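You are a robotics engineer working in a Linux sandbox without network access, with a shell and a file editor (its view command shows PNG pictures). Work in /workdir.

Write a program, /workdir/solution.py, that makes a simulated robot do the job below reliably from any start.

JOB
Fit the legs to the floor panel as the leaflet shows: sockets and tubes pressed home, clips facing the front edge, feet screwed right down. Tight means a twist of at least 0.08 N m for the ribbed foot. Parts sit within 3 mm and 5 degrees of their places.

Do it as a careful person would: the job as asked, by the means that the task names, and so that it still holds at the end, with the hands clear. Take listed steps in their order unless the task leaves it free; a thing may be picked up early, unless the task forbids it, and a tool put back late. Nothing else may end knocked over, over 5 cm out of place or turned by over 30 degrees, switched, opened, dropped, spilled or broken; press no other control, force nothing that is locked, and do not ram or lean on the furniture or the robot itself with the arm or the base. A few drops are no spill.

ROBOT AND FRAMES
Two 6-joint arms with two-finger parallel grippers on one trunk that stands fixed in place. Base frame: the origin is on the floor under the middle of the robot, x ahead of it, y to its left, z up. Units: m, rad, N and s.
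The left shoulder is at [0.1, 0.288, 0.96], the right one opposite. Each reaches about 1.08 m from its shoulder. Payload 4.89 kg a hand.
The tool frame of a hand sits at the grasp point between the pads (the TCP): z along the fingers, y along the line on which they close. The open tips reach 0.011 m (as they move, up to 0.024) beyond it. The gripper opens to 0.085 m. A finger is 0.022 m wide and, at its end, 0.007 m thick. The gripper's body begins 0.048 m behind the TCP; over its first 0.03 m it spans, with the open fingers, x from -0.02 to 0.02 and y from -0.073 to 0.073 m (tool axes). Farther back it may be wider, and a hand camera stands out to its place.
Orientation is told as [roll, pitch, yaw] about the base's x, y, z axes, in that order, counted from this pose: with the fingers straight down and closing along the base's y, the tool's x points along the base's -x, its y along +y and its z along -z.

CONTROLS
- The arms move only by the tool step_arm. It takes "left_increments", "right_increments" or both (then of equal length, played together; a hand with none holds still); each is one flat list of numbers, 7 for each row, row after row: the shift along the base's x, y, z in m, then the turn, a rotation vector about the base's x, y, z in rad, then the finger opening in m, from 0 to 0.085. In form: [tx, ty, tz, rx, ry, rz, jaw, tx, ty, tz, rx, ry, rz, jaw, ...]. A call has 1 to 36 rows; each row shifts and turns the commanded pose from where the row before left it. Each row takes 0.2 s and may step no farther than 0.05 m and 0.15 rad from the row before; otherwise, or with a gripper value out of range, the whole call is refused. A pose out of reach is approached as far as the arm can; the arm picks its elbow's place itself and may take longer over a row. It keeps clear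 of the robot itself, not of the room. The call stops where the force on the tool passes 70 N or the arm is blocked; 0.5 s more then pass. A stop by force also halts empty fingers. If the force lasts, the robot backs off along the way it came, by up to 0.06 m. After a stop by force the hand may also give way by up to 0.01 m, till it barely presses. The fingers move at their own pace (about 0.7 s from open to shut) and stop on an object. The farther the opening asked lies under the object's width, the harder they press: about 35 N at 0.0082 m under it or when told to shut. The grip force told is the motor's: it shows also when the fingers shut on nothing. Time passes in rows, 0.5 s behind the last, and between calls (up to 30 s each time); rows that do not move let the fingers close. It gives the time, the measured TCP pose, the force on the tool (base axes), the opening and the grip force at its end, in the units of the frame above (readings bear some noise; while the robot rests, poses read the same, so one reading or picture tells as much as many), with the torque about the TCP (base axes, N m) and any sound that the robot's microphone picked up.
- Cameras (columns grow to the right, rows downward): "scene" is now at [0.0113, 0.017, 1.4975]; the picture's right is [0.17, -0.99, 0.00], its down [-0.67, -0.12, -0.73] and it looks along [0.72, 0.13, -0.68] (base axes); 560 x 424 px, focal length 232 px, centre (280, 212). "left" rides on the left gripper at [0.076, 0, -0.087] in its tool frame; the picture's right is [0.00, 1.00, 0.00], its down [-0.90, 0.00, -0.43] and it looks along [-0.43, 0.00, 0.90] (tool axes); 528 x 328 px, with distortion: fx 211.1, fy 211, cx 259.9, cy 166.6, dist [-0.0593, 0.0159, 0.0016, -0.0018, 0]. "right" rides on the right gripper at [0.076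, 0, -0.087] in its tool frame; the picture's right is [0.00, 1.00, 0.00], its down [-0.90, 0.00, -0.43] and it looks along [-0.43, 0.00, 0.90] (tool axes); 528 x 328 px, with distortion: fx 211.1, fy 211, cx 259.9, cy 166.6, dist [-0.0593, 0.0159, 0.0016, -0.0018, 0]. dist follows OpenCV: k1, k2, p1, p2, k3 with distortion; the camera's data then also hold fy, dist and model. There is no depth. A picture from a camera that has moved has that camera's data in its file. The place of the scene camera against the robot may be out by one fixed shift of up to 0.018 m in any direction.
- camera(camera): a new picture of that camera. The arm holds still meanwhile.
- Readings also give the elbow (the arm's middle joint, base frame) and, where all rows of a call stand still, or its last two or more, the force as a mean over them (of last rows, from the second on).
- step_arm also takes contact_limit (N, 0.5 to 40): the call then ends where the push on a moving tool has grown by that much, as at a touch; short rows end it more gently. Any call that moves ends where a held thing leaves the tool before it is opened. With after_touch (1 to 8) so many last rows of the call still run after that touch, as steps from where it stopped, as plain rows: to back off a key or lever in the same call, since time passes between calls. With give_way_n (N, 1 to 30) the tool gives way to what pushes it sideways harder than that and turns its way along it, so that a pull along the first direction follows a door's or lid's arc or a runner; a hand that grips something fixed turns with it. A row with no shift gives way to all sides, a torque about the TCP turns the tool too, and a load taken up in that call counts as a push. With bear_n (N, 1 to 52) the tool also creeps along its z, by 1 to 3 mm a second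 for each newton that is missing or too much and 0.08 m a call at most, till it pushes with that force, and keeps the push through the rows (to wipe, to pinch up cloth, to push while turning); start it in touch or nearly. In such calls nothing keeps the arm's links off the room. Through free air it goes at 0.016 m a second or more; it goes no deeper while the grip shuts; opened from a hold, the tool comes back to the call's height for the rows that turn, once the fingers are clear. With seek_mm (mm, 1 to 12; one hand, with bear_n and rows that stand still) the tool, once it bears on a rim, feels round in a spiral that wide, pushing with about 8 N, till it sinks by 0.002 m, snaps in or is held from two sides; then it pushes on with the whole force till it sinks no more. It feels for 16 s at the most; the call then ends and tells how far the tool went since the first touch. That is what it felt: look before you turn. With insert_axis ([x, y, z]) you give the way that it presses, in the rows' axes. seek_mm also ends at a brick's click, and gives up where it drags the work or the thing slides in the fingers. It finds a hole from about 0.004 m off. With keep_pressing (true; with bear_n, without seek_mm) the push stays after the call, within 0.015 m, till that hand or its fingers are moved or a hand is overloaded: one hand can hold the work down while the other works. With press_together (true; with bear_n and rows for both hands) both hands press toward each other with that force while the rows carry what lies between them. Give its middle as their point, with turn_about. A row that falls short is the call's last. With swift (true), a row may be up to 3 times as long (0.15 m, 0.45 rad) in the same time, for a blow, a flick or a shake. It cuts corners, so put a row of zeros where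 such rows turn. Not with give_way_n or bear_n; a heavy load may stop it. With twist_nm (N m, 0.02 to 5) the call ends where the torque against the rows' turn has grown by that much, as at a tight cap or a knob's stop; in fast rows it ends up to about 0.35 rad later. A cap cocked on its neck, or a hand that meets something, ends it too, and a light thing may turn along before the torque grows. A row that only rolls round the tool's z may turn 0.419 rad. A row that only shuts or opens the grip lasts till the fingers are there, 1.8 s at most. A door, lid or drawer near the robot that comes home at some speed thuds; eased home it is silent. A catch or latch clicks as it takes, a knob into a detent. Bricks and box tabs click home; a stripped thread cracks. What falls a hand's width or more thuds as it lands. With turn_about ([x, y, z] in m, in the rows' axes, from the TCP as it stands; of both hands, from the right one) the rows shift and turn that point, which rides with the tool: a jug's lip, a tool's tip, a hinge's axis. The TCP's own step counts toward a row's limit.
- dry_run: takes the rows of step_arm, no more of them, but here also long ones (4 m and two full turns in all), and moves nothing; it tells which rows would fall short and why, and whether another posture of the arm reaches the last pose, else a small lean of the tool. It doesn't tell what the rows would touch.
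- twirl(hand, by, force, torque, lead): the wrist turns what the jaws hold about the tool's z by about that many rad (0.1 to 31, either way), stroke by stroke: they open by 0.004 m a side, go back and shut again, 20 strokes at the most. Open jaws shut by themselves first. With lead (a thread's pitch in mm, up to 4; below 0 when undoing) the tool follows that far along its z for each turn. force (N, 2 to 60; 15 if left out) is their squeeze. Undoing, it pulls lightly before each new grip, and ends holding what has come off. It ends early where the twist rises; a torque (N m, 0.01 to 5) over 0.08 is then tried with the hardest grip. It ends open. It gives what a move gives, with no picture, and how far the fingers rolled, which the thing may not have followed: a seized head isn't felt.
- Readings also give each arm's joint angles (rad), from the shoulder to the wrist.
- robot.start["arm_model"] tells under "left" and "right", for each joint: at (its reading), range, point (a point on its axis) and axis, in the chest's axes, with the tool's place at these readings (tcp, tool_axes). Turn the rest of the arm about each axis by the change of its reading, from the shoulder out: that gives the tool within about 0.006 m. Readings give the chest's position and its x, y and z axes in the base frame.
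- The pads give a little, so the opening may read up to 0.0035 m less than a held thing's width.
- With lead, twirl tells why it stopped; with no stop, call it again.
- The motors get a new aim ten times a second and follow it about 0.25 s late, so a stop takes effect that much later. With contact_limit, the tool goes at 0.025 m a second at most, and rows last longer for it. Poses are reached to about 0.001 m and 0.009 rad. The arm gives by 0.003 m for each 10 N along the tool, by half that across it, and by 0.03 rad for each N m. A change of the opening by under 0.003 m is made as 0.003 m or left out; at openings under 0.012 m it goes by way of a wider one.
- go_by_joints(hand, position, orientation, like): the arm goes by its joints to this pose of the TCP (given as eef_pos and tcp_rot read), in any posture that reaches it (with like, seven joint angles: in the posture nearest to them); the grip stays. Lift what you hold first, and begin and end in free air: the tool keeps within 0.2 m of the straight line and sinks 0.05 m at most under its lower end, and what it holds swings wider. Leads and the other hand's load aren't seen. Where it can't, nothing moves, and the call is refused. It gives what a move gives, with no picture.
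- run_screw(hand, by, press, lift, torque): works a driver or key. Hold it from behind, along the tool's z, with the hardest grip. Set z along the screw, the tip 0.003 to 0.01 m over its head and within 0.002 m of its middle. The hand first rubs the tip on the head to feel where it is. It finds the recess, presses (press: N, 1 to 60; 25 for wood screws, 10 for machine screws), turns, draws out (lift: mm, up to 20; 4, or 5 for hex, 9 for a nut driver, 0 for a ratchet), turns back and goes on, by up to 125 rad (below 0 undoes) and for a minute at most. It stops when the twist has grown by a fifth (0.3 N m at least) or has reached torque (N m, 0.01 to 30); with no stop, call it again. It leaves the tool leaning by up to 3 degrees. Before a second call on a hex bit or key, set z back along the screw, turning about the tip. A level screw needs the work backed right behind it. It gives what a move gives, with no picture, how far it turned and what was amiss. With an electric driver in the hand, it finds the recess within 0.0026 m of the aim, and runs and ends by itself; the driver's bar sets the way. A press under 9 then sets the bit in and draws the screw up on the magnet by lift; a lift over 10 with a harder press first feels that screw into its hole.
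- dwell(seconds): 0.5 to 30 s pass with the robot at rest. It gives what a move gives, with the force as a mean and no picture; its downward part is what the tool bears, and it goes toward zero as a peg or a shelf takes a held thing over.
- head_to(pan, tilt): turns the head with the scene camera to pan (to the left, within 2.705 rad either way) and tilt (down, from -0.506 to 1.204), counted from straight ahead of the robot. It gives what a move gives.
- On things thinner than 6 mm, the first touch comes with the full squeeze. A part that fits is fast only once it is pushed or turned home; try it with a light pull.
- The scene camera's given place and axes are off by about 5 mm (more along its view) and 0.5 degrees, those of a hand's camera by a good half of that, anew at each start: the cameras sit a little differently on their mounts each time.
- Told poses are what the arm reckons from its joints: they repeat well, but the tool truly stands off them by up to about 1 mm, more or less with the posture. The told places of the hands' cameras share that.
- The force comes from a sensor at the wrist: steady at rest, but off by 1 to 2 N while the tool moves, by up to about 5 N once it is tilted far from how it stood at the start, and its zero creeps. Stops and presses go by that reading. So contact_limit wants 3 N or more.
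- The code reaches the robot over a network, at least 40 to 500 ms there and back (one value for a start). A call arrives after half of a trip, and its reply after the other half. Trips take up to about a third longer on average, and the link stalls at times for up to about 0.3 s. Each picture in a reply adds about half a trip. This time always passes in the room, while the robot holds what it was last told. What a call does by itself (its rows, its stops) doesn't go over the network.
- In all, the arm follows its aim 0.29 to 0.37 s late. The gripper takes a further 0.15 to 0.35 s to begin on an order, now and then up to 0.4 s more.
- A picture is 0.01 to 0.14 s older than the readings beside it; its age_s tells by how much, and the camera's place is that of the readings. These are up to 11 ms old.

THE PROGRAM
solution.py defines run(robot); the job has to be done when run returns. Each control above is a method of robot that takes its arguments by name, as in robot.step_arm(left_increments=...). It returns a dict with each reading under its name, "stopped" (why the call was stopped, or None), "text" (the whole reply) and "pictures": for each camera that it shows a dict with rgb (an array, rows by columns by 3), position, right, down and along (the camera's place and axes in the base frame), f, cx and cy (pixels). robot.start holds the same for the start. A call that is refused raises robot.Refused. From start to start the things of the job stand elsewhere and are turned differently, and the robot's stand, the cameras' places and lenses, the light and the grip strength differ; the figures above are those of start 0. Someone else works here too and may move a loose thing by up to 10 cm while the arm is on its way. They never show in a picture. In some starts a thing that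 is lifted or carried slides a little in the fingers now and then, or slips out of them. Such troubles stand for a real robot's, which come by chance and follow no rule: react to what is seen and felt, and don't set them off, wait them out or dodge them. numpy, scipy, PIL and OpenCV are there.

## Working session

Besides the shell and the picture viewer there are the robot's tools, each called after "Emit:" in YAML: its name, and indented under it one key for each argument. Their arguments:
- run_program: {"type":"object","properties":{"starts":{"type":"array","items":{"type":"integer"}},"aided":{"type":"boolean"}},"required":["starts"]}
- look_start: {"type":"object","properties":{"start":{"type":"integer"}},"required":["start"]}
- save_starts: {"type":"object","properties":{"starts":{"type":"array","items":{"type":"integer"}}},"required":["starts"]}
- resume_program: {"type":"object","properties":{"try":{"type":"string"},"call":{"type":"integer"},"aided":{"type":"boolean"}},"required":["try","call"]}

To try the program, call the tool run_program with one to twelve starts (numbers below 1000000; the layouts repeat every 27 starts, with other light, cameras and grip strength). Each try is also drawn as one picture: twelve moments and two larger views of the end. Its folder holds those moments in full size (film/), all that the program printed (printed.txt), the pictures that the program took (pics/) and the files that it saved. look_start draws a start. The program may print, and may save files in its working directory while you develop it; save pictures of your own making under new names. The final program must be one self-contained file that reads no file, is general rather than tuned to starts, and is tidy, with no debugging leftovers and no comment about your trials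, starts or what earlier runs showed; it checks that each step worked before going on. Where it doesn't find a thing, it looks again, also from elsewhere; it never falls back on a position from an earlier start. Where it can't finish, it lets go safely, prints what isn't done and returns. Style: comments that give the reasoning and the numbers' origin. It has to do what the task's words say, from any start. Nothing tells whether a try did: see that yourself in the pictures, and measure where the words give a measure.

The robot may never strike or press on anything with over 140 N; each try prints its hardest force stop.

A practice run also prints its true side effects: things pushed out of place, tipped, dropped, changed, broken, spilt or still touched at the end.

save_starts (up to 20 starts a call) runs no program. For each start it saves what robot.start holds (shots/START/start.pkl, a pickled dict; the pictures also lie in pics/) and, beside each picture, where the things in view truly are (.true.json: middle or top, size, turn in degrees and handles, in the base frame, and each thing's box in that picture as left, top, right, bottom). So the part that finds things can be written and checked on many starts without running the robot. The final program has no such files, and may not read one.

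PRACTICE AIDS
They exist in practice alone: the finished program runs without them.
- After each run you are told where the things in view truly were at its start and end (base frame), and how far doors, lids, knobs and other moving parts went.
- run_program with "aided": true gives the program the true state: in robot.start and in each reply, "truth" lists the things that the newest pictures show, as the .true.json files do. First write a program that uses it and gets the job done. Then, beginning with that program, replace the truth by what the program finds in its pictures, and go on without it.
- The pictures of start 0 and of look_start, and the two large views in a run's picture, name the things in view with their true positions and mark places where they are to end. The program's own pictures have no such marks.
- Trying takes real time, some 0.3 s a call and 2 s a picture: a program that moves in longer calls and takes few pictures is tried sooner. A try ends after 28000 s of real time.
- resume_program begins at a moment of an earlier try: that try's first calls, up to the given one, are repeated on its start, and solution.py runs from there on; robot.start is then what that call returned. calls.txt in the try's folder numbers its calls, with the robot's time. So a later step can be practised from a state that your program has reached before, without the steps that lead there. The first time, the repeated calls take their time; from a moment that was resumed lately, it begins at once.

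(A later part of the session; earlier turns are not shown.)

```bash
cd /workdir && ls && cat mk.sh && cat lg.sh && wc -l src/*.py && cat src/10_parts.py
```

```text
aided1.py
bench_vis.py
body.py
ed.py
fake.py
geo.py
lg.sh
lib0.py
mk.sh
mk_aided.sh
mk_exp.sh
mont.py
old
pics
py
runs
shots
solution.py
src
start0
truths.py
vt.py
cd /workdir && cat src/10_parts.py src/20_arm.py src/30_vision.py src/40_bench.py src/50_job.py src/90_debug.py $(for e in "$@"; do echo src/$e.py; done) > solution.py && python3 -c "import solution"
# short digest of the logs of a run number
for r in /workdir/runs/$1_*; do echo "== $r"; grep -E "Trouble|STOP|NONE|thud|INJECT|PLAN|STOCK|  loose|  true|on leg|set down|peck [1-9]|Not done|All four" $r/log.txt | cut -c1-${2:-170}
grep -E "twist|gripped|tight|left .* sank|SIDE|^foot|VARIANT|heard" $r/log.txt | sed -n '/^foot/,$p' | awk '{ if ($3=="twist") {n++; t=$4} else if ($3=="left") printf "."; else if ($3=="gripped") {n=0; t=0} else if ($3=="SIDE") printf "[side]"; else if ($1=="foot") printf " | "; else if ($1=="VARIANT") printf "%s:", $2; else if ($0 ~ /heard/) printf "%s", ($0 ~ /pop/ ? "P" : ($0 ~ /snap/ ? "S" : "?")); else printf "(%d:%s %s)", n,t,substr($4,1,1) }'; echo; done
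  218 src/10_parts.py
  257 src/20_arm.py
  384 src/30_vision.py
  255 src/40_bench.py
  528 src/50_job.py
   86 src/90_debug.py
   18 src/exp_drop.py
 1746 total
"""Fit four legs to the floor panel: sockets, then tubes, then two clips, then feet.

All lengths are in metres and all angles in radians.
"""
import re
from collections import namedtuple
from functools import lru_cache
from itertools import permutations, product

import cv2
import numpy as np
from scipy.optimize import least_squares
from scipy.spatial.transform import Rotation

UP = np.array([0.0, 0.0, 1.0])
DEG = np.pi / 180
UPRIGHT = 6 * DEG


class Trouble(Exception):
    """A step did not come out as it should."""


def wrap(angle):
    return (angle + np.pi) % (2 * np.pi) - np.pi


def unit(v):
    return v / np.linalg.norm(v, axis=-1, keepdims=True)


def level(heading):
    """The level unit vector with this heading."""
    return np.array([np.cos(heading), np.sin(heading), 0.0])


def heading_of(v):
    return np.arctan2(v[1], v[0])


def turn(vector):
    return Rotation.from_rotvec(vector).as_matrix()


def gap_xy(a, b):
    return np.hypot(a[0] - b[0], a[1] - b[1])


# ---------------------------------------------------------------- the kit

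# A part's frame has its origin in the middle of its upper rim and z along its axis.
#   steps: (radius, lower z, upper z) of its round sections, the gripped one first
#   bore:  radius of the opening in its upper end
#   pinch: how far under the rim the pads take it
#   stock: height of the rim over the panel's face while it waits on the board
#   home:  that height once it is fitted
#   mouth: height of the opening (or tube end) that its lower end has to find
Kind = namedtuple("Kind", "name black steps bore pinch stock home mouth")
SOCKET = Kind("socket", True, ((0.021, -0.022, 0), (0.029, -0.026, -0.022), (0.00675, -0.037, -0.026)),
              0.0173, 0.0085, 0.020, 0.026, 0.0)
TUBE = Kind("tube", True, ((0.016, -0.105, 0),), 0.013, 0.019, 0.087, 0.109, 0.026)
CLIP = Kind("clip", False, ((0.0208, -0.018, 0),), 0.0166, -0.0035, 0.0, 0.044, 0.109)
FOOT = Kind("foot", False, ((0.027, -0.012, 0), (0.018, -0.026, -0.012), (0.0115, -0.048, -0.026)),
            0.0267, 0.007, 0.032, 0.135, 0.109)
KINDS = (SOCKET, TUBE, CLIP, FOOT)
PLATE = np.array([[0.031, -0.022, -0.018], [0.035, 0.022, 0.010]])  # box on a clip's +x side
NECK = np.array([[0.019, -0.007, -0.018], [0.031, 0.007, 0.0]])     # joins the plate to the ring
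BAND = 0.011            # how far under a tube's upper rim its grey band lies
PITCH = 0.004           # the foot's thread: four turns from the first bite to right down
THREAD = 4 * PITCH

# How else each kind can come to rest on level ground: (roll, pitch) in degrees, from its shape.
RESTS = {SOCKET: ((0, 26), (0, 110), (0, 180)), TUBE: ((0, 0), (0, 90)), FOOT: ((0, 0), (0, 67), (0, 180)),
         CLIP: ((0, 0), (0, 90), (0, 169), (90, 0), (-90, 0))}

# The panel's frame has its origin in the middle of its face, with the front edge toward -x.
PANEL = np.array([[-0.115, -0.182, -0.018], [0.115, 0.182, 0.0]])
HOLES = np.array([[0.07, -0.135, 0], [0.07, 0.135, 0], [-0.07, -0.135, 0], [-0.07, 0.135, 0]])
HOLE_RADIUS = 0.0075
HOLE = Kind("hole", True, ((HOLE_RADIUS, 0, 0),), 0, 0, 0, 0, 0)
BOARD = np.array([[-0.150, -0.42, -0.030], [0.140, 0.42, -0.018]])  # what the kit lies on


def box_distance(points, box):
    out = np.maximum(box[0] - points, points - box[1])
    return np.linalg.norm(np.maximum(out, 0), axis=-1) + np.minimum(out.max(axis=-1), 0)


def round_distance(points, radius, low, high):
    across = np.hypot(points[..., 0], points[..., 1]) - radius
    along = np.maximum(low - points[..., 2], points[..., 2] - high)
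    return (np.hypot(np.maximum(across, 0), np.maximum(along, 0))
            + np.minimum(np.maximum(across, along), 0))


@lru_cache(maxsize=200)
def ring(radius, z, count):
    a = np.arange(count) * 2 * np.pi / count
    return np.stack([radius * np.cos(a), radius * np.sin(a), np.full(count, float(z))], axis=1)


class Body:
    """A rigid thing with an origin and axes (columns) in the base frame."""

    def __init__(self, origin, axes=None):
        self.origin = np.array(origin, float)
        self.axes = np.eye(3) if axes is None else axes

    def to_base(self, points):
        return self.origin + np.asarray(points) @ self.axes.T

    def to_own(self, points):
        return (np.asarray(points) - self.origin) @ self.axes

    @property
    def heading(self):
        return heading_of(self.axes[:, 0])

    @property
    def tilt(self):
        return np.arccos(np.clip(self.axes[2, 2], -1, 1))

    @property
    def upright(self):
        return self.tilt < UPRIGHT

    @property
    def inverted(self):
        return self.tilt > np.pi - UPRIGHT

    def tilt_toward(self, heading):
        """How far its top is tipped toward this heading. Upside down counts as forward."""
        return np.pi if self.inverted else np.arctan2(self.axes[:, 2] @ level(heading), self.axes[2, 2])


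class Part(Body):
    def __init__(self, kind, origin, axes=None):
        super().__init__(origin, axes)
        self.kind = kind

    @property
    def length(self):
        return -self.kind.steps[-1][1]

    @property
    def lower_end(self):
        return self.to_base([0, 0, -self.length])

    @property
    def middle(self):
        return self.to_base([0, 0, -self.length / 2])

    @property
    def on_edge(self):
        """Whether it is a clip that lies on one end of its plate."""
        return self.kind is CLIP and abs(self.axes[2, 1]) > 0.7

    def grips(self):
        """The points at which the pads can take it, the one for fitting it first, and its width there."""
        radius, points = self.kind.steps[0][0], [[0, 0, -self.kind.pinch]]
        if self.on_edge:
            return self.to_base([[(PLATE[1, 0] - radius) / 2, 0, -CLIP.pinch]]), PLATE[1, 0] + radius
        if self.kind is SOCKET and self.tilt > np.pi / 2:   # its flange overhangs its cup
            radius, low, high = SOCKET.steps[1]
            points = [[0, 0, (low + high) / 2]]
        if self.kind is TUBE and not self.upright:
            points += [[0, 0, -share * self.length] for share in (0.35, 0.5, 0.6, 0.75, 0.9)]
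        return self.to_base(points), 2 * radius

    def distance(self, points):
        own = self.to_own(points)
        gaps = [round_distance(own, *step) for step in self.kind.steps]
        if self.kind is CLIP:
            gaps.append(box_distance(own, PLATE))
        return np.min(gaps, axis=0)

    def moved(self, shift, rotation=(0, 0, 0)):
        """A copy, shifted and turned about its middle."""
        matrix = turn(rotation)
        return Part(self.kind, self.middle + shift + matrix @ (self.origin - self.middle), matrix @ self.axes)

    def carried(self, start, end):
        """Where it is once the body that holds it has gone from start to end."""
        return Part(self.kind, end.to_base(start.to_own(self.origin)), end.axes @ start.axes.T @ self.axes)

    def overlaps(self, other):
        apart = np.linalg.norm(self.middle - other.middle)
        return apart < 0.02 or apart < 0.11 and other.distance(self.skin()).min() < -0.004

    def frame(self):
        """Level axes with x toward its heading, or toward where its top points if it has fallen."""
        return turn(UP * (self.heading if self.upright else heading_of(self.axes[:, 2])))

    def freedom(self):
        """How far it may be off, along and about those axes, from a guess at how it stands or lies."""
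        if self.upright:
            return [0.004, 0.004, 0.0004, 0, 0, 0.15 * (self.kind is CLIP)]
        return [0.005, 0.005, 0.004, 0.15, 0.1, 0.15]

    def pieces(self):
        """The corners of the convex pieces that show of it; upright, its lowest step is in a hole."""
        steps = self.kind.steps
        shown = steps[:1 + (self.kind is SOCKET)] if self.upright else steps
        pieces = [np.concatenate([ring(radius, low, 32), ring(radius, high, 32)]) for radius, low, high in shown]
        if self.kind is CLIP:
            pieces += [box_corners(PLATE), box_corners(NECK)]
        return [self.to_base(piece) for piece in pieces]

    def skin(self):
        """Points on its surface, in the base frame."""
        points = [ring(radius, z, 12) for radius, low, high in self.kind.steps
                  for z in np.linspace(low, high, 2 + int((high - low) / 0.025))]
        if self.kind is CLIP:
            points.append([[PLATE[1, 0], y, z] for y in (PLATE[0, 1], 0, PLATE[1, 1]) for z in PLATE[:, 2]])
        return self.to_base(np.concatenate(points))


BASE = Body(np.zeros(3))
```

```bash
cd /workdir && cat src/20_arm.py
```

```text
# ---------------------------------------------------------------- the arms

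FINGERS_DOWN = np.diag([-1.0, 1.0, -1.0])
PINCH = 0.012       # the pads take a part this far beyond the TCP, half way to the fingertips
REACH_SPARE = 0.013  # keeps the elbow bent by 20 degrees or more, where it still tracks well
WRIST_RADIUS = 0.06  # the wrist's housings, round the middles of their joints
ROLL_RANGE = 2.85   # of the last joint's 3.05
LEFT_THE_TOOL = "the held thing left the tool"


class Pose(namedtuple("Pose", "point heading lean")):
    """A hand's pose: where its pinch point is, its heading, and how far its fingers lean forward.

    The lean is about the line on which the jaws close, so the pads always stand upright and a
    leaning hand can hold an upright part. It is what gives the reach for the far places.
    """

    @property
    def axes(self):
        return Rotation.from_euler("xyz", [0, -self.lean, self.heading]).as_matrix() @ FINGERS_DOWN

    @property
    def tool(self):
        axes = self.axes
        return Body(self.point - PINCH * axes[:, 2], axes)

    def shifted(self, shift):
        return self._replace(point=self.point + shift)

    def at_height(self, z):
        return self.shifted(UP * (z - self.point[2]))

    def toward(self, other, share):
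        return Pose(*(a + share * (b - a) for a, b in zip(self, other)))


def tip_reach(jaw):
    """How far the fingertips stand beyond the TCP: they swing back as they open."""
    return np.interp(jaw, [0.032, 0.042, 0.054, 0.085], [0.024, 0.0228, 0.0206, 0.011])


def tips_at(point, heading, lean, jaw):
    """The pose that has the lowest edges of the fingertips on either side of the point."""
    pose = Pose(np.zeros(3), heading, lean)
    return pose.shifted(point - pose.tool.to_base([0.011 * np.sign(lean), 0, tip_reach(jaw)]))


def hand_skin(jaw):
    """Points on the outside of the fingers, the gripper and its camera, in the tool frame."""
    half, tip = jaw / 2, tip_reach(jaw)
    corners = [(0.011, half, tip), (0.011, half + 0.007, tip), (0.011, half + 0.0075, tip - 0.006),
               (0.011, half + 0.008, tip - 0.012), (0.011, half + 0.012, tip - 0.025),
               (0.011, half + 0.020, tip - 0.037), (0.014, half + 0.029, tip - 0.050)]
    corners += [(0.02, y, z) for y in (0, 0.025, 0.05, 0.073) for z in (-0.048, -0.078)]
    points = [(i * x, j * y, z) for x, y, z in corners for i in (-1, 0, 1) for j in (-1, 1)]
    points += [(x, y, z) for x, z in ((0.056, -0.094), (0.076, -0.085), (0.098, -0.074), (0.108, -0.1))
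               for y in (-0.025, 0, 0.025)]
    return np.concatenate([points, ring(0.042, -0.09, 10), ring(0.045, -0.13, 10)])


class Arm:
    def __init__(self, robot, side):
        self.robot, self.side = robot, side
        self.reading = robot.start
        self.jaw = min(self.opening, 0.085)
        self.sounds = []
        self.load = None    # the held part, in the tool frame
        self.width = 0.0    # of that part, between the pads
        self.jaw_middle = []    # where along the tool's y the camera has seen held parts
        self.source = None  # the pose in which it was taken, and the part as it then stood
        self.mount, self.tint = np.zeros(6), np.zeros(3)    # the camera's errors of place and of colour

        model = robot.start["arm_model"][side]
        point, axis = np.array(model["point"]), np.array(model["axis"])
        self.base = np.array(robot.start["chest position"]) + point[0]
        self.span = sum(np.linalg.norm(np.cross(point[j] - point[i], axis[1])) for i, j in ((1, 3), (3, 4)))
        wrist = point[5] + axis[5] * ((point[6] - point[5]) @ axis[5])
        self.wrist_aside = (wrist - point[0]) @ axis[1]
        self.wrist_ahead = np.linalg.norm(wrist - point[5])
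        self.hand_length = np.linalg.norm(model["tcp"] - wrist)

    # ---- readings

    @property
    def opening(self):
        return self.reading[self.side + "_opening"]

    @property
    def force(self):
        return np.array(self.reading[self.side + "_force"])

    @property
    def twist(self):
        return self.reading[self.side + "_moment"][2]

    @property
    def tool(self):
        axes = Rotation.from_euler("xyz", self.reading[self.side + "_tcp_rot"]).as_matrix() @ FINGERS_DOWN
        return Body(self.reading[self.side + "_eef_pos"], axes)

    @property
    def pose(self):
        tool = self.tool
        _, pitch, yaw = self.reading[self.side + "_tcp_rot"]
        bearing = self.bearing(tool)
        return Pose(tool.to_base([0, 0, PINCH]), bearing + wrap(yaw - bearing), -pitch)

    def look(self):
        picture = self.robot.camera(camera=self.side)["pictures"][self.side]
        return View(picture, self.tool, self.opening, self.mount, self.tint)

    def held(self, pose=None):
        """The held part in the base frame, now or with the hand at that pose."""
        return self.load.carried(BASE, self.tool if pose is None else pose.tool)

    def lower_end_at(self, pose, point):
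        """That pose, shifted so that the lower end of the held part is at the point."""
        return pose.shifted(point - self.held(pose).lower_end)

    def hold(self, part):
        self.load = part.carried(self.tool, BASE)

    # ---- reach

    def bearing(self, tool):
        """The heading of the plane in which the arm's two long links swing."""
        wrist = tool.to_base([0, 0, -self.hand_length]) - self.base
        return heading_of(wrist) - np.arcsin(self.wrist_aside / max(np.hypot(*wrist[:2]), 0.2))

    def joints(self, pose):
        """The middles of the three wrist joints, from the hand back to the forearm's end."""
        tool = pose.tool
        left = level(self.bearing(tool) + np.pi / 2)
        last = tool.to_base([0, 0, -self.hand_length])
        middle = last - self.wrist_ahead * unit(np.cross(tool.axes[:, 2], left))
        return np.array([last, middle, middle - self.wrist_aside * left])

    def spine(self, pose):
        """Points along the wrist and under the forearm, which rises from there to the elbow."""
        joints = self.joints(pose)
        back = unit(self.base - joints[2])
        return np.vstack([joints, (joints[1:] + joints[:-1]) / 2, joints[2] + np.outer([0.07, 0.14, 0.21], back)])

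    def reaches(self, pose, spare=REACH_SPARE):
        return (np.linalg.norm(self.joints(pose)[2] - self.base) < self.span - spare
                and abs(pose.heading - self.bearing(pose.tool)) < ROLL_RANGE)

    def within_reach(self, pose):
        """The pose, drawn in toward the arm's base as far as need be."""
        for _ in range(80):
            if self.reaches(pose, spare=0.006):
                break
            pose = pose.shifted(-0.004 * level(self.outward(pose.point)))
        return pose

    def outward(self, point):
        """The heading in which a lean gives the most reach at this point."""
        return heading_of(point - self.base)

    # ---- moves

    def run_rows(self, rows, **options):
        """Play the rows. Returns why they were stopped, or None."""
        for first in range(0, len(rows), 36):
            flat = [float(v) for row in rows[first:first + 36] for v in row]
            self.reading = self.robot.step_arm(**{self.side + "_increments": flat}, **options)
            self.jaw = flat[-1]
            self.sounds += re.findall("snap|pop", str(self.reading.get("heard")))
            stop = self.reading["stopped"]
            if self.load is not None and (self.opening < self.width - 0.006 or LEFT_THE_TOOL in str(stop)):
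                kind, self.load = self.load.kind, None
                raise Trouble("the %s slipped out of the fingers" % kind.name)
            if stop:
                return stop
        return None

    def rows_through(self, poses, jaw=None, step=0.04, swing=0.13):
        jaw = self.jaw if jaw is None else jaw
        rows, start, last = [], self.pose, self.tool
        for goal in poses:
            count = int(max(np.linalg.norm(goal.point - start.point) / step,
                            np.hypot(goal.heading - start.heading, goal.lean - start.lean) / swing)) + 1
            for i in range(count):
                tool = start.toward(goal, (i + 1) / count).tool
                rows.append([*(tool.origin - last.origin),
                             *Rotation.from_matrix(tool.axes @ last.axes.T).as_rotvec(), jaw])
                last = tool
            start = goal
        return rows

    def go(self, *poses, jaw=None, step=0.04, within=0.002):
        """Move through free air, and make sure of having arrived."""
        miss = np.inf
        for _ in range(4):
            stop = self.run_rows(self.rows_through(poses, jaw, step))
            if stop and LEFT_THE_TOOL in stop:  # also said when empty fingertips lift off what they pressed
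                continue
            if stop:
                raise Trouble("the %s arm was stopped: %s" % (self.side, stop))
            poses = poses[-1:]
            miss = np.linalg.norm(self.pose.point - poses[0].point)
            if miss < within:
                return
        if miss > 0.003:
            raise Trouble("the %s arm fell %.0f mm short" % (self.side, 1000 * miss))

    def feel_to(self, pose, limit=4.0):
        """Move slowly to the pose, or to the first touch. Returns whether it touched."""
        free = self.force
        for _ in range(4):
            stop = self.run_rows(self.rows_through([pose], step=0.004), contact_limit=limit)
            if not stop:
                return False
            if "as much as was asked" not in stop:
                raise Trouble("the %s arm was stopped: %s" % (self.side, stop))
            # The sensor is off by up to 2 N in motion, so only a push that lasts at rest is a touch.
            if np.linalg.norm(self.force - free) > 1.5:
                break
        return True

    def set_jaws(self, jaw):
        self.run_rows([[0] * 6 + [jaw]])

    def take(self, part):
        self.set_jaws(0)
        self.width = part.grips()[1]
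        if abs(self.opening - self.width) > 0.0035:     # the pads give by up to that much
            raise Trouble("the jaws missed the %s" % part.kind.name)
        self.hold(part)
        self.source = self.pose, part

    def let_go(self):
        self.load = None
        self.set_jaws(min(self.opening + 0.013, 0.085))

    def nudge(self, shift):
        """Shift the commanded pose, then rest for three rows, which gives the force as a mean."""
        self.run_rows([[*shift, 0, 0, 0, self.jaw]] + [[0] * 6 + [self.jaw]] * 3)

    def weigh(self):
        """The force sensor's zero in the present pose."""
        self.nudge(np.zeros(3))
        return self.force

    def bear(self, push, zero):
        """Bring the force on the tool toward a push straight down with no side load.

        The arm gives by 0.3 mm a newton along the tool and half that across it; the fingers add
        about half as much again. Returns the shift that was commanded.
        """
        axes = self.tool.axes
        give = axes @ np.diag([0.0002, 0.0002, 0.00045]) @ axes.T
        shift = give @ (self.force - zero - push * UP)
        self.nudge(shift)
        return shift
```

```bash
cd /workdir && cat src/30_vision.py
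```

```text
# ---------------------------------------------------------------- the hand cameras

class View:
    """One picture of a hand camera, with the place it was taken from."""

    def __init__(self, picture, tool, opening, mount, tint):
        self.told = Body(picture["position"], np.array([picture[k] for k in ("right", "down", "along")]).T)
        self.lens = np.array([[picture["f"], 0, picture["cx"]], [0, picture["fy"], picture["cy"]], [0, 0, 1]])
        self.dist = np.array(picture["dist"], float)
        self.tool, self.opening = tool, opening
        self.rgb = cv2.GaussianBlur(picture["rgb"].astype(np.float32), (0, 0), 0.7)
        self.log = np.log(self.rgb + 8)     # for ratios of colours, which shade leaves alone
        self.soft = np.sqrt(self.rgb) / 4   # for edges: lifts those in shade, but not the grain there
        self.correct(mount, tint)

    def correct(self, mount, tint):
        self.mount_as(mount)
        self.hand = self.cover([self.tool.to_base(piece) for piece in hand_pieces(self.opening)], grow=2)
        self.masks = {}
        # Against the panel's colour (the tint), black parts are under 0.6 times as bright, and the
        # grey and white ones about as bright, with a third more blue to their red.
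        red, green, blue = np.moveaxis(np.float32(self.log - tint), -1, 0)
        self.coloured = {True: np.clip((-0.3 - green) / 0.2, 0, 1),
                         False: np.clip((green + 0.65) / 0.2, 0, 1) * np.clip((blue - red - 0.08) / 0.1, 0, 1)}

    def mount_as(self, mount):
        """Take the camera to sit off its told place by this shift and turn, in its own axes."""
        self.camera = Body(self.told.to_base(mount[:3]), self.told.axes @ turn(mount[3:]))

    def project(self, points):
        own = self.camera.to_own(points)
        depth = np.maximum(own[..., 2], 0.01)
        x, y = (np.clip(own[..., i] / depth, -2, 2) for i in (0, 1))
        k1, k2, p1, p2, k3 = self.dist
        rr = x * x + y * y
        gain = 1 + rr * (k1 + rr * (k2 + rr * k3))
        bent = (x * gain + 2 * p1 * x * y + p2 * (rr + 2 * x * x), y * gain + p1 * (rr + 2 * y * y) + 2 * p2 * x * y)
        return np.stack(bent, axis=-1) * np.diag(self.lens)[:2] + self.lens[:2, 2]

    def rays(self, pixels):
        flat = cv2.undistortPoints(np.array(pixels, float).reshape(-1, 1, 2), self.lens, self.dist)[:, 0]
        return unit(np.column_stack([flat, np.ones(len(flat))])) @ self.camera.axes.T

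    def on_level(self, pixels, z):
        rays = self.rays(pixels)
        return self.camera.origin + rays * ((z - self.camera.origin[2]) / rays[:, 2:])

    def pixel_size(self, point):
        return self.camera.to_own(point)[..., 2] / self.lens[0, 0]

    def cover(self, pieces, grow=0):
        """The pixels that these convex pieces cover."""
        mask = np.zeros(self.rgb.shape[:2], np.uint8)
        for corners in pieces:
            cv2.fillConvexPoly(mask, cv2.convexHull(np.int32(16 * self.project(corners))), 1, shift=4)
        return cv2.dilate(mask, np.ones((2 * grow + 1,) * 2, np.uint8))

    def taken_by(self, parts):
        """The pixels that the hand and these parts take up."""
        key = tuple(parts)
        if key not in self.masks:
            self.masks[key] = self.hand | self.cover([piece for part in parts for piece in part.pieces()], grow=1)
        return self.masks[key]

    def free(self, pixels, hidden=None):
        """Which of the pixels lie in the picture and not in the hidden part of it."""
        return sample(self.hand if hidden is None else hidden, pixels, beyond=1) == 0


def sample(image, pixels, beyond=0):
    """The image's values at these pixels."""
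    flat = np.float32(pixels).reshape(-1, 2)
    # OpenCV takes maps of under 32768 rows, so the list is folded.
    folded = np.resize(flat, (len(flat) // 256 + 1, 256, 2))
    values = cv2.remap(image, folded, None, cv2.INTER_LINEAR if image.dtype == np.float32 else cv2.INTER_NEAREST,
                       borderMode=cv2.BORDER_CONSTANT, borderValue=(beyond,) * 3)
    return values.reshape(-1, *image.shape[2:])[:len(flat)].reshape(*np.shape(pixels)[:-1], *image.shape[2:])


def box_corners(box):
    return np.array(list(product(*np.transpose(box))))


def hand_pieces(opening):
    """The hand as its own camera sees it: a pad and a linkage on each side, and the palm."""
    half, tip = opening / 2, tip_reach(opening)
    pad = box_corners([[-0.011, half + 0.001, tip - 0.04], [0.011, half + 0.008, tip]])
    knuckle = box_corners([[-0.011, half + 0.004, tip - 0.05], [0.011, half + 0.019, tip - 0.036]])
    root = box_corners([[-0.018, 0.012, -0.07], [0.018, half + 0.03, tip - 0.06]])
    finger = [np.concatenate([pad, knuckle]), np.concatenate([knuckle, root])]
    palm = box_corners([[-0.02, -0.04, -0.07], [0.02, 0.04, -0.055]])
    return [palm] + [piece * [1, side, 1] for piece in finger for side in (-1, 1)]


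# ---------------------------------------------------------------- finding the panel

LABEL = np.array([[-0.1, y, 0] for y in (-0.042, -0.038, 0.038, 0.042)])  # the blue ends of FRONT


def dark_spots(view):
    """The middle (pixels) and the longer width of each small dark spot on a reddish ground."""
    red = view.rgb[..., 0]
    ground = cv2.morphologyEx(red, cv2.MORPH_CLOSE, np.ones((31, 31), np.uint8))
    # A hole's wall has about half the face's brightness, so its edge is at three quarters.
    count, labels, boxes, middles = cv2.connectedComponentsWithStats(np.uint8(red < 0.7 * ground))
    spots = []
    for label in range(1, count):
        left, top, width, height, area = boxes[label]
        if area < 10 or max(width, height) > 30:
            continue
        rows, columns = np.nonzero(labels[top:top + height, left:left + width] == label)
        short, long = 4 * np.sqrt(np.linalg.eigvalsh(np.cov(rows, columns)) + 1e-6)
        around = middles[label] + ring(long / 2 + 3, 0, 12)[:, :2]
        colour = sample(view.log, around)
        if (area > 0.9 * np.pi * short * long / 4 and short > 0.3 * long and view.free(around).all()
                and np.ptp(colour[:, 0]) < 0.5 and (colour[:, 0] - colour[:, 2]).min() > 0.1):
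            spots.append((*middles[label], long))
    return np.reshape(spots, (-1, 3))


def match_holes(view, spots, panel, within):
    """Pairs of a hole's index and the spot that shows it."""
    pairs = []
    for index, hole in enumerate(panel.to_base(HOLES)):
        size = view.pixel_size(hole)
        for spot in spots:
            if (np.hypot(*(spot[:2] - view.project(hole))) * size < within
                    and 0.7 < spot[2] * size / (2 * HOLE_RADIUS) < 1.6):
                pairs.append((index, spot[:2]))
    return pairs


def find_panel(view):
    """The panel, from a view of its blue label and of three holes or more; None without that.

    Any two spots are tried as the front holes. Their known spacing gives the panel's height.
    """
    spots = dark_spots(view)
    spacing = HOLES[3, 1] - HOLES[2, 1]
    for right, left in permutations(spots[:, :2], 2):
        a, b = view.on_level([right, left], view.camera.origin[2] - 1) - view.camera.origin
        depth = spacing / np.linalg.norm(b - a)
        panel = Body(np.zeros(3), turn(UP * (heading_of(b - a) - np.pi / 2)))
        panel.origin = view.camera.origin + depth * a - panel.axes @ HOLES[2]
        colour = sample(view.log, view.project(panel.to_base(LABEL)))
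        if np.median(colour[:, 2] - colour[:, 0]) > 0.2 and len(match_holes(view, spots, panel, 0.008)) >= 3:
            return panel
    return None


def tint_of(views, panel):
    """The panel's colour in these views, as a reference for the camera's exposure and colour cast."""
    face = panel.to_base(list(product(np.linspace(-0.05, 0.05, 5), np.linspace(-0.1, 0.1, 9), [0])))
    colours = [sample(view.log, view.project(face))[view.free(view.project(face))] for view in views]
    return np.median(np.concatenate(colours), axis=0)


def calibrate(views, panel):
    """Fit the panel's place and each camera's mount to the holes seen in these views of each hand.

    The mounts are told to about 3 mm and 0.3 degrees, and a socket has to be set within 1 mm.
    Returns the panel and the mounts.
    """
    sightings = [(hand, view, *pair) for hand, own in enumerate(views) for view in own
                 for pair in match_holes(view, dark_spots(view), panel, 0.015)]
    spread = np.tile([0.003, 0.003, 0.004, 0.006, 0.006, 0.006], len(views))

    def unpack(x):
        return (Body(panel.origin + 0.01 * x[:3], panel.axes @ turn(UP * 0.01 * x[3])),
                (x[4:] * spread).reshape(-1, 6))

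    def misses(x):
        body, mounts = unpack(x)
        errors = [x[4:]]
        for hand, view, index, pixel in sightings:
            view.mount_as(mounts[hand])
            hole = body.to_base(HOLES[index])
            # A third of a pixel for the spot, and 0.4 mm for where the arm truly stands.
            errors.append((view.project(hole) - pixel) / np.hypot(0.3, 0.0004 / view.pixel_size(hole)))
        return np.concatenate(errors)

    fit = least_squares(misses, np.zeros(4 + len(spread)), loss="cauchy", f_scale=2.0)
    calibrate.info = (len(sightings), np.sqrt(np.mean(misses(fit.x)[len(spread):] ** 2)), fit)
    return unpack(fit.x)


# ---------------------------------------------------------------- finding the parts

EDGE = 0.1          # a clear edge: a step of a thirtieth of the range, several times the grain
SHOWN = 0.5         # the share of an outline that has to be in view
FOUND = 0.58        # the score from which an outline is taken for the part
SURE = 0.75         # and from which it cannot be that part in another attitude
Outline = namedtuple("Outline", "points pixels normals inner")


def trace(view, corners, spacing):
    """Evenly spaced points round the outline of a convex piece, with their pixels and normals."""
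    own = view.camera.to_own(corners)
    flat = np.float32(own[:, :2] / np.maximum(own[:, 2:], 0.01))
    loop = cv2.convexHull(flat, returnPoints=False)[:, 0]
    loop = np.append(loop, loop[0])
    along = np.append(0, np.cumsum(np.linalg.norm(np.diff(flat[loop], axis=0), axis=1))) * view.lens[0, 0]
    stops = np.linspace(0, along[-1], int(np.clip(along[-1] / spacing, 8, 150)), endpoint=False)
    points = np.column_stack([np.interp(stops, along, corners[loop, i]) for i in range(3)])
    pixels = view.project(points)
    normals = unit((np.roll(pixels, -1, axis=0) - np.roll(pixels, 1, axis=0)) @ [[0, -1], [1, 0]] + 1e-9)
    return points, pixels, normals


def outline(view, part, spacing=2.5):
    """Where the part's edges should lie in the view: its silhouette, and the inner ring on its end."""
    pieces = part.pieces()
    if part.kind is CLIP and part.upright:
        # A clip's upright walls fade into their own shadow. Its top faces stand out.
        pieces = [corners[(own := part.to_own(corners)[:, 2]) > own.mean()] for corners in pieces]
    whole, loops, faces = view.cover(pieces), [], []
    ends = {1: 0, -1: -part.length} if len(part.kind.steps) == 1 else {1: 0}
    for way, z in ends.items():
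        if part.kind.bore and way * unit(part.to_own(view.camera.origin) - UP * z)[2] > 0.3:
            points, pixels, normals = trace(view, part.to_base(ring(part.kind.bore, z, 32)), spacing)
            loops.append((points, pixels, normals, np.ones(len(points), bool)))
            faces.append(z)
    for corners in pieces:
        points, pixels, normals = trace(view, corners, spacing)
        outer = sample(whole, pixels + 1.5 * normals) == 0
        for z in faces if part.kind.black else ():
            # The rim of a black part shines, and may be lighter or darker than what lies behind it.
            outer &= abs(part.to_own(points)[:, 2] - z) > 0.0005
        loops.append((points[outer], pixels[outer], normals[outer], np.zeros(outer.sum(), bool)))
    return Outline(*map(np.concatenate, zip(*loops)))


def edge_sense(kind, step):
    """The change of colour to expect across the kind's edge: from dark to light for the black ones."""
    return np.full(3, 1 / 3) if kind.black else unit(step + 1e-6) / np.sqrt(3)


def hidden_by(view, part, others):
    """What is no use for the part's silhouette (all other things) and for its inner ring (nearer ones)."""
    nearer = [other for other in others if view.pixel_size(other.origin) < view.pixel_size(part.origin)]
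    return view.taken_by(others), view.taken_by(nearer)


def visible(view, line, hidden, pixels):
    return np.where(line.inner, view.free(pixels, hidden[1]), view.free(pixels + line.normals, hidden[0]))


def tally(view, part, hidden, shifts=np.zeros((1, 3))):
    """For each shift of the part, the share of its outline that matches and the share that can be seen."""
    line = outline(view, part, spacing=4)
    pixels = view.project(line.points + shifts[:, None])
    steps = np.diff([sample(view.soft, pixels + way * line.normals) for way in (-4, -1.3, 1.3, 4)], axis=0)
    within, across, without = (steps * edge_sense(part.kind, steps[1])).sum(axis=-1)
    # It has to be the edge itself, not the flank of a stronger one beside it.
    match = np.clip(across / (1.5 * np.maximum(EDGE, np.maximum(within, without))), 0, 1)
    # Inside a clip's ring lies the ground, so its colour is taken from outside that edge.
    side = np.where(line.inner & (part.kind is CLIP), 1.0, -1.5)[:, None]
    match *= 0.3 + 0.7 * sample(view.coloured[part.kind.black], pixels + side * line.normals)
    # Each direction of edge counts alike, or a tube's long sides would outvote its ends.
    alike = np.exp(8 * (line.normals @ line.normals.T - 1)) * (line.inner == line.inner[:, None])
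    weights = 1 / alike.sum(axis=1)
    seen = visible(view, line, hidden, pixels) * weights / weights.sum()
    return (match * seen).sum(axis=1), seen.sum(axis=1)


def score(views, part, others=()):
    """The share of the outline that matches, over the views. Most of it has to show in one of them."""
    match, seen = np.array([tally(view, part, hidden_by(view, part, others)) for view in views])[..., 0].T
    return match.sum() / (seen.sum() + 1e-9) * min(1, seen.max() / SHOWN)


def refine(views, part, spread, frame=np.eye(3), others=(), reach=(5, 4, 3, 2, 2)):
    """Move the part's outline onto the nearest edges in the views, reaching so many pixels for them.

    The spread is how far its place may be off, along and about the frame's axes.
    """
    start, x = part, np.zeros(6)
    spread, hidden = np.array(spread), [hidden_by(view, part, others) for view in views]
    for width in reach:
        rows, misses, weights = [], [], []
        for view, masks in zip(views, hidden):
            line = outline(view, part)
            points, pixels, normals, inner = (field[visible(view, line, masks, line.pixels)] for field in line)
            if not len(points):
                continue
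            offsets = np.arange(-width - 1, width + 1.01, 0.25)
            profile = sample(view.soft, pixels[:, None] + offsets[:, None] * normals[:, None])
            steps, offsets = profile[:, 8:] - profile[:, :-8], offsets[5:-5]
            steps = (steps * edge_sense(part.kind, steps)).sum(axis=-1)
            peaks = (steps[:, 1:-1] >= steps[:, :-2]) & (steps[:, 1:-1] >= steps[:, 2:])
            merit = np.minimum(steps[:, 1:-1], 3 * EDGE) * peaks * np.exp(-(offsets / width) ** 2)
            misses.append(offsets[merit.argmax(axis=1)])
            weights.append(np.clip(merit.max(axis=1) / EDGE - 0.4, 0, 1))
            moves = [*frame.T, *(np.cross(axis, points - part.middle) for axis in frame.T)]
            slopes = [((view.project(points + 1e-4 * move) - pixels) * normals).sum(axis=1) / 1e-4 for move in moves]
            # Blur moves all of an edge outward or inward alike, so each may swell by a third of a pixel.
            rows.append(np.column_stack([np.transpose(slopes) * spread, 0.3 * inner, 0.3 * ~inner]))
        if not rows:
            break
        rows, misses, weights = map(np.concatenate, (rows, misses, weights))
        change = np.zeros(8)
        for scale in (width, width / 2, width / 4, width / 4):
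            trusted = rows.T * weights / (1 + ((misses - rows @ change) / scale) ** 2)
            change = np.linalg.solve(trusted @ rows + np.eye(8), trusted @ misses - np.append(x, [0, 0]))
        x += change[:6]
        part = start.moved(frame @ (x * spread)[:3], frame @ (x * spread)[3:])
    return part


def proposals(view, template, origins, hidden):
    """Scores and copies of the template at the best of these origins, one for each 4 cm square.

    Within a square the silhouette hardly changes, so it is drawn once and slid about.
    """
    fits = cv2.dilate(view.coloured[template.kind.black], np.ones((3, 3))) * (hidden == 0)
    probes = template.skin()[::5] - template.origin
    origins = origins[unit(view.camera.to_own(origins))[:, 2] > 0.8]   # well inside the picture
    for some, share in ((probes[::4], 0.2), (probes, 0.4)):
        origins = origins[sample(fits, view.project(origins[:, None] + some)).mean(axis=1) > share]
    squares = np.floor(origins[:, :2] / 0.04) @ [1, 1000]
    for square in np.unique(squares):
        near = origins[squares == square]
        part = Part(template.kind, near.mean(axis=0), template.axes)
        match, seen = tally(view, part, [hidden, hidden], near - part.origin)
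        scores = match / np.maximum(seen, SHOWN)
        yield scores.max(), Part(part.kind, near[scores.argmax()], part.axes)


def band_up(views, part):
    """The part, or a tube turned end for end if its grey band shows better that way."""
    if part.kind is not TUBE:
        return part

    def band(tube):
        steps = []
        for view in views:
            facing = TUBE.steps[0][0] * unit(tube.to_own(view.camera.origin) * [1, 1, 0])
            pixels = view.project(tube.to_base([facing - UP * depth for depth in (0.003, BAND, 2 * BAND)]))
            if view.free(pixels).all():
                steps.append(sample(view.log, pixels)[:, 1] @ [-0.5, 1, -0.5])
        return np.median(steps) if steps else 0.1

    return max(part, part.moved(0, np.pi * part.axes[:, 1]), key=band)


def find_parts(views, layouts, known, count, least):
    """Up to so many parts that are not among the known ones, best first.

    The layouts are pairs of a template and the origins at which it may be.
    """
    guesses = []
    for view in views:
        guesses += [guess for layout in layouts for guess in proposals(view, *layout, view.taken_by(known))]
    guesses = [part for merit, part in sorted(guesses, key=lambda guess: -guess[0]) if merit > 0.4]
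    found = []
    while len(found) < count:
        others = known + found
        guesses = [part for part in guesses if not any(part.overlaps(other) for other in others)]
        likely = sorted(guesses[:80], key=lambda part: -score(views, part, others))[:8]
        fitted = [refine(views, part, part.freedom(), part.frame(), others) for part in likely]
        best = max(fitted, key=lambda part: score(views, part, others), default=None)
        find_parts.info.append(0 if best is None else score(views, best, others))
        if best is None or score(views, best, others) < least:
            break
        found.append(band_up(views, best))
    return found
find_parts.info = []


def follow(view, part, turns, shifts, spread, frame, others, least=FOUND):
    """Find the part again, where it was or turned and shifted by one of these. None if it is gone."""
    hidden, guesses = hidden_by(view, part, others), []
    for rotation in turns:
        turned = part.moved(0, rotation)
        match, seen = tally(view, turned, hidden, shifts)
        scores = match / np.maximum(seen, SHOWN)
        guesses.append((scores.max(), turned.moved(shifts[scores.argmax()])))
    stayed, moved = (refine([view], guess, spread, frame, others)
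                     for guess in (part, max(guesses, key=lambda guess: guess[0])[1]))
    best = moved if score([view], moved, others) > score([view], stayed, others) + 0.05 else stayed
    follow.info = (score([view], stayed, others), score([view], moved, others), tally(view, best, hidden)[1][0])
    return best if score([view], best, others) >= least else None
```

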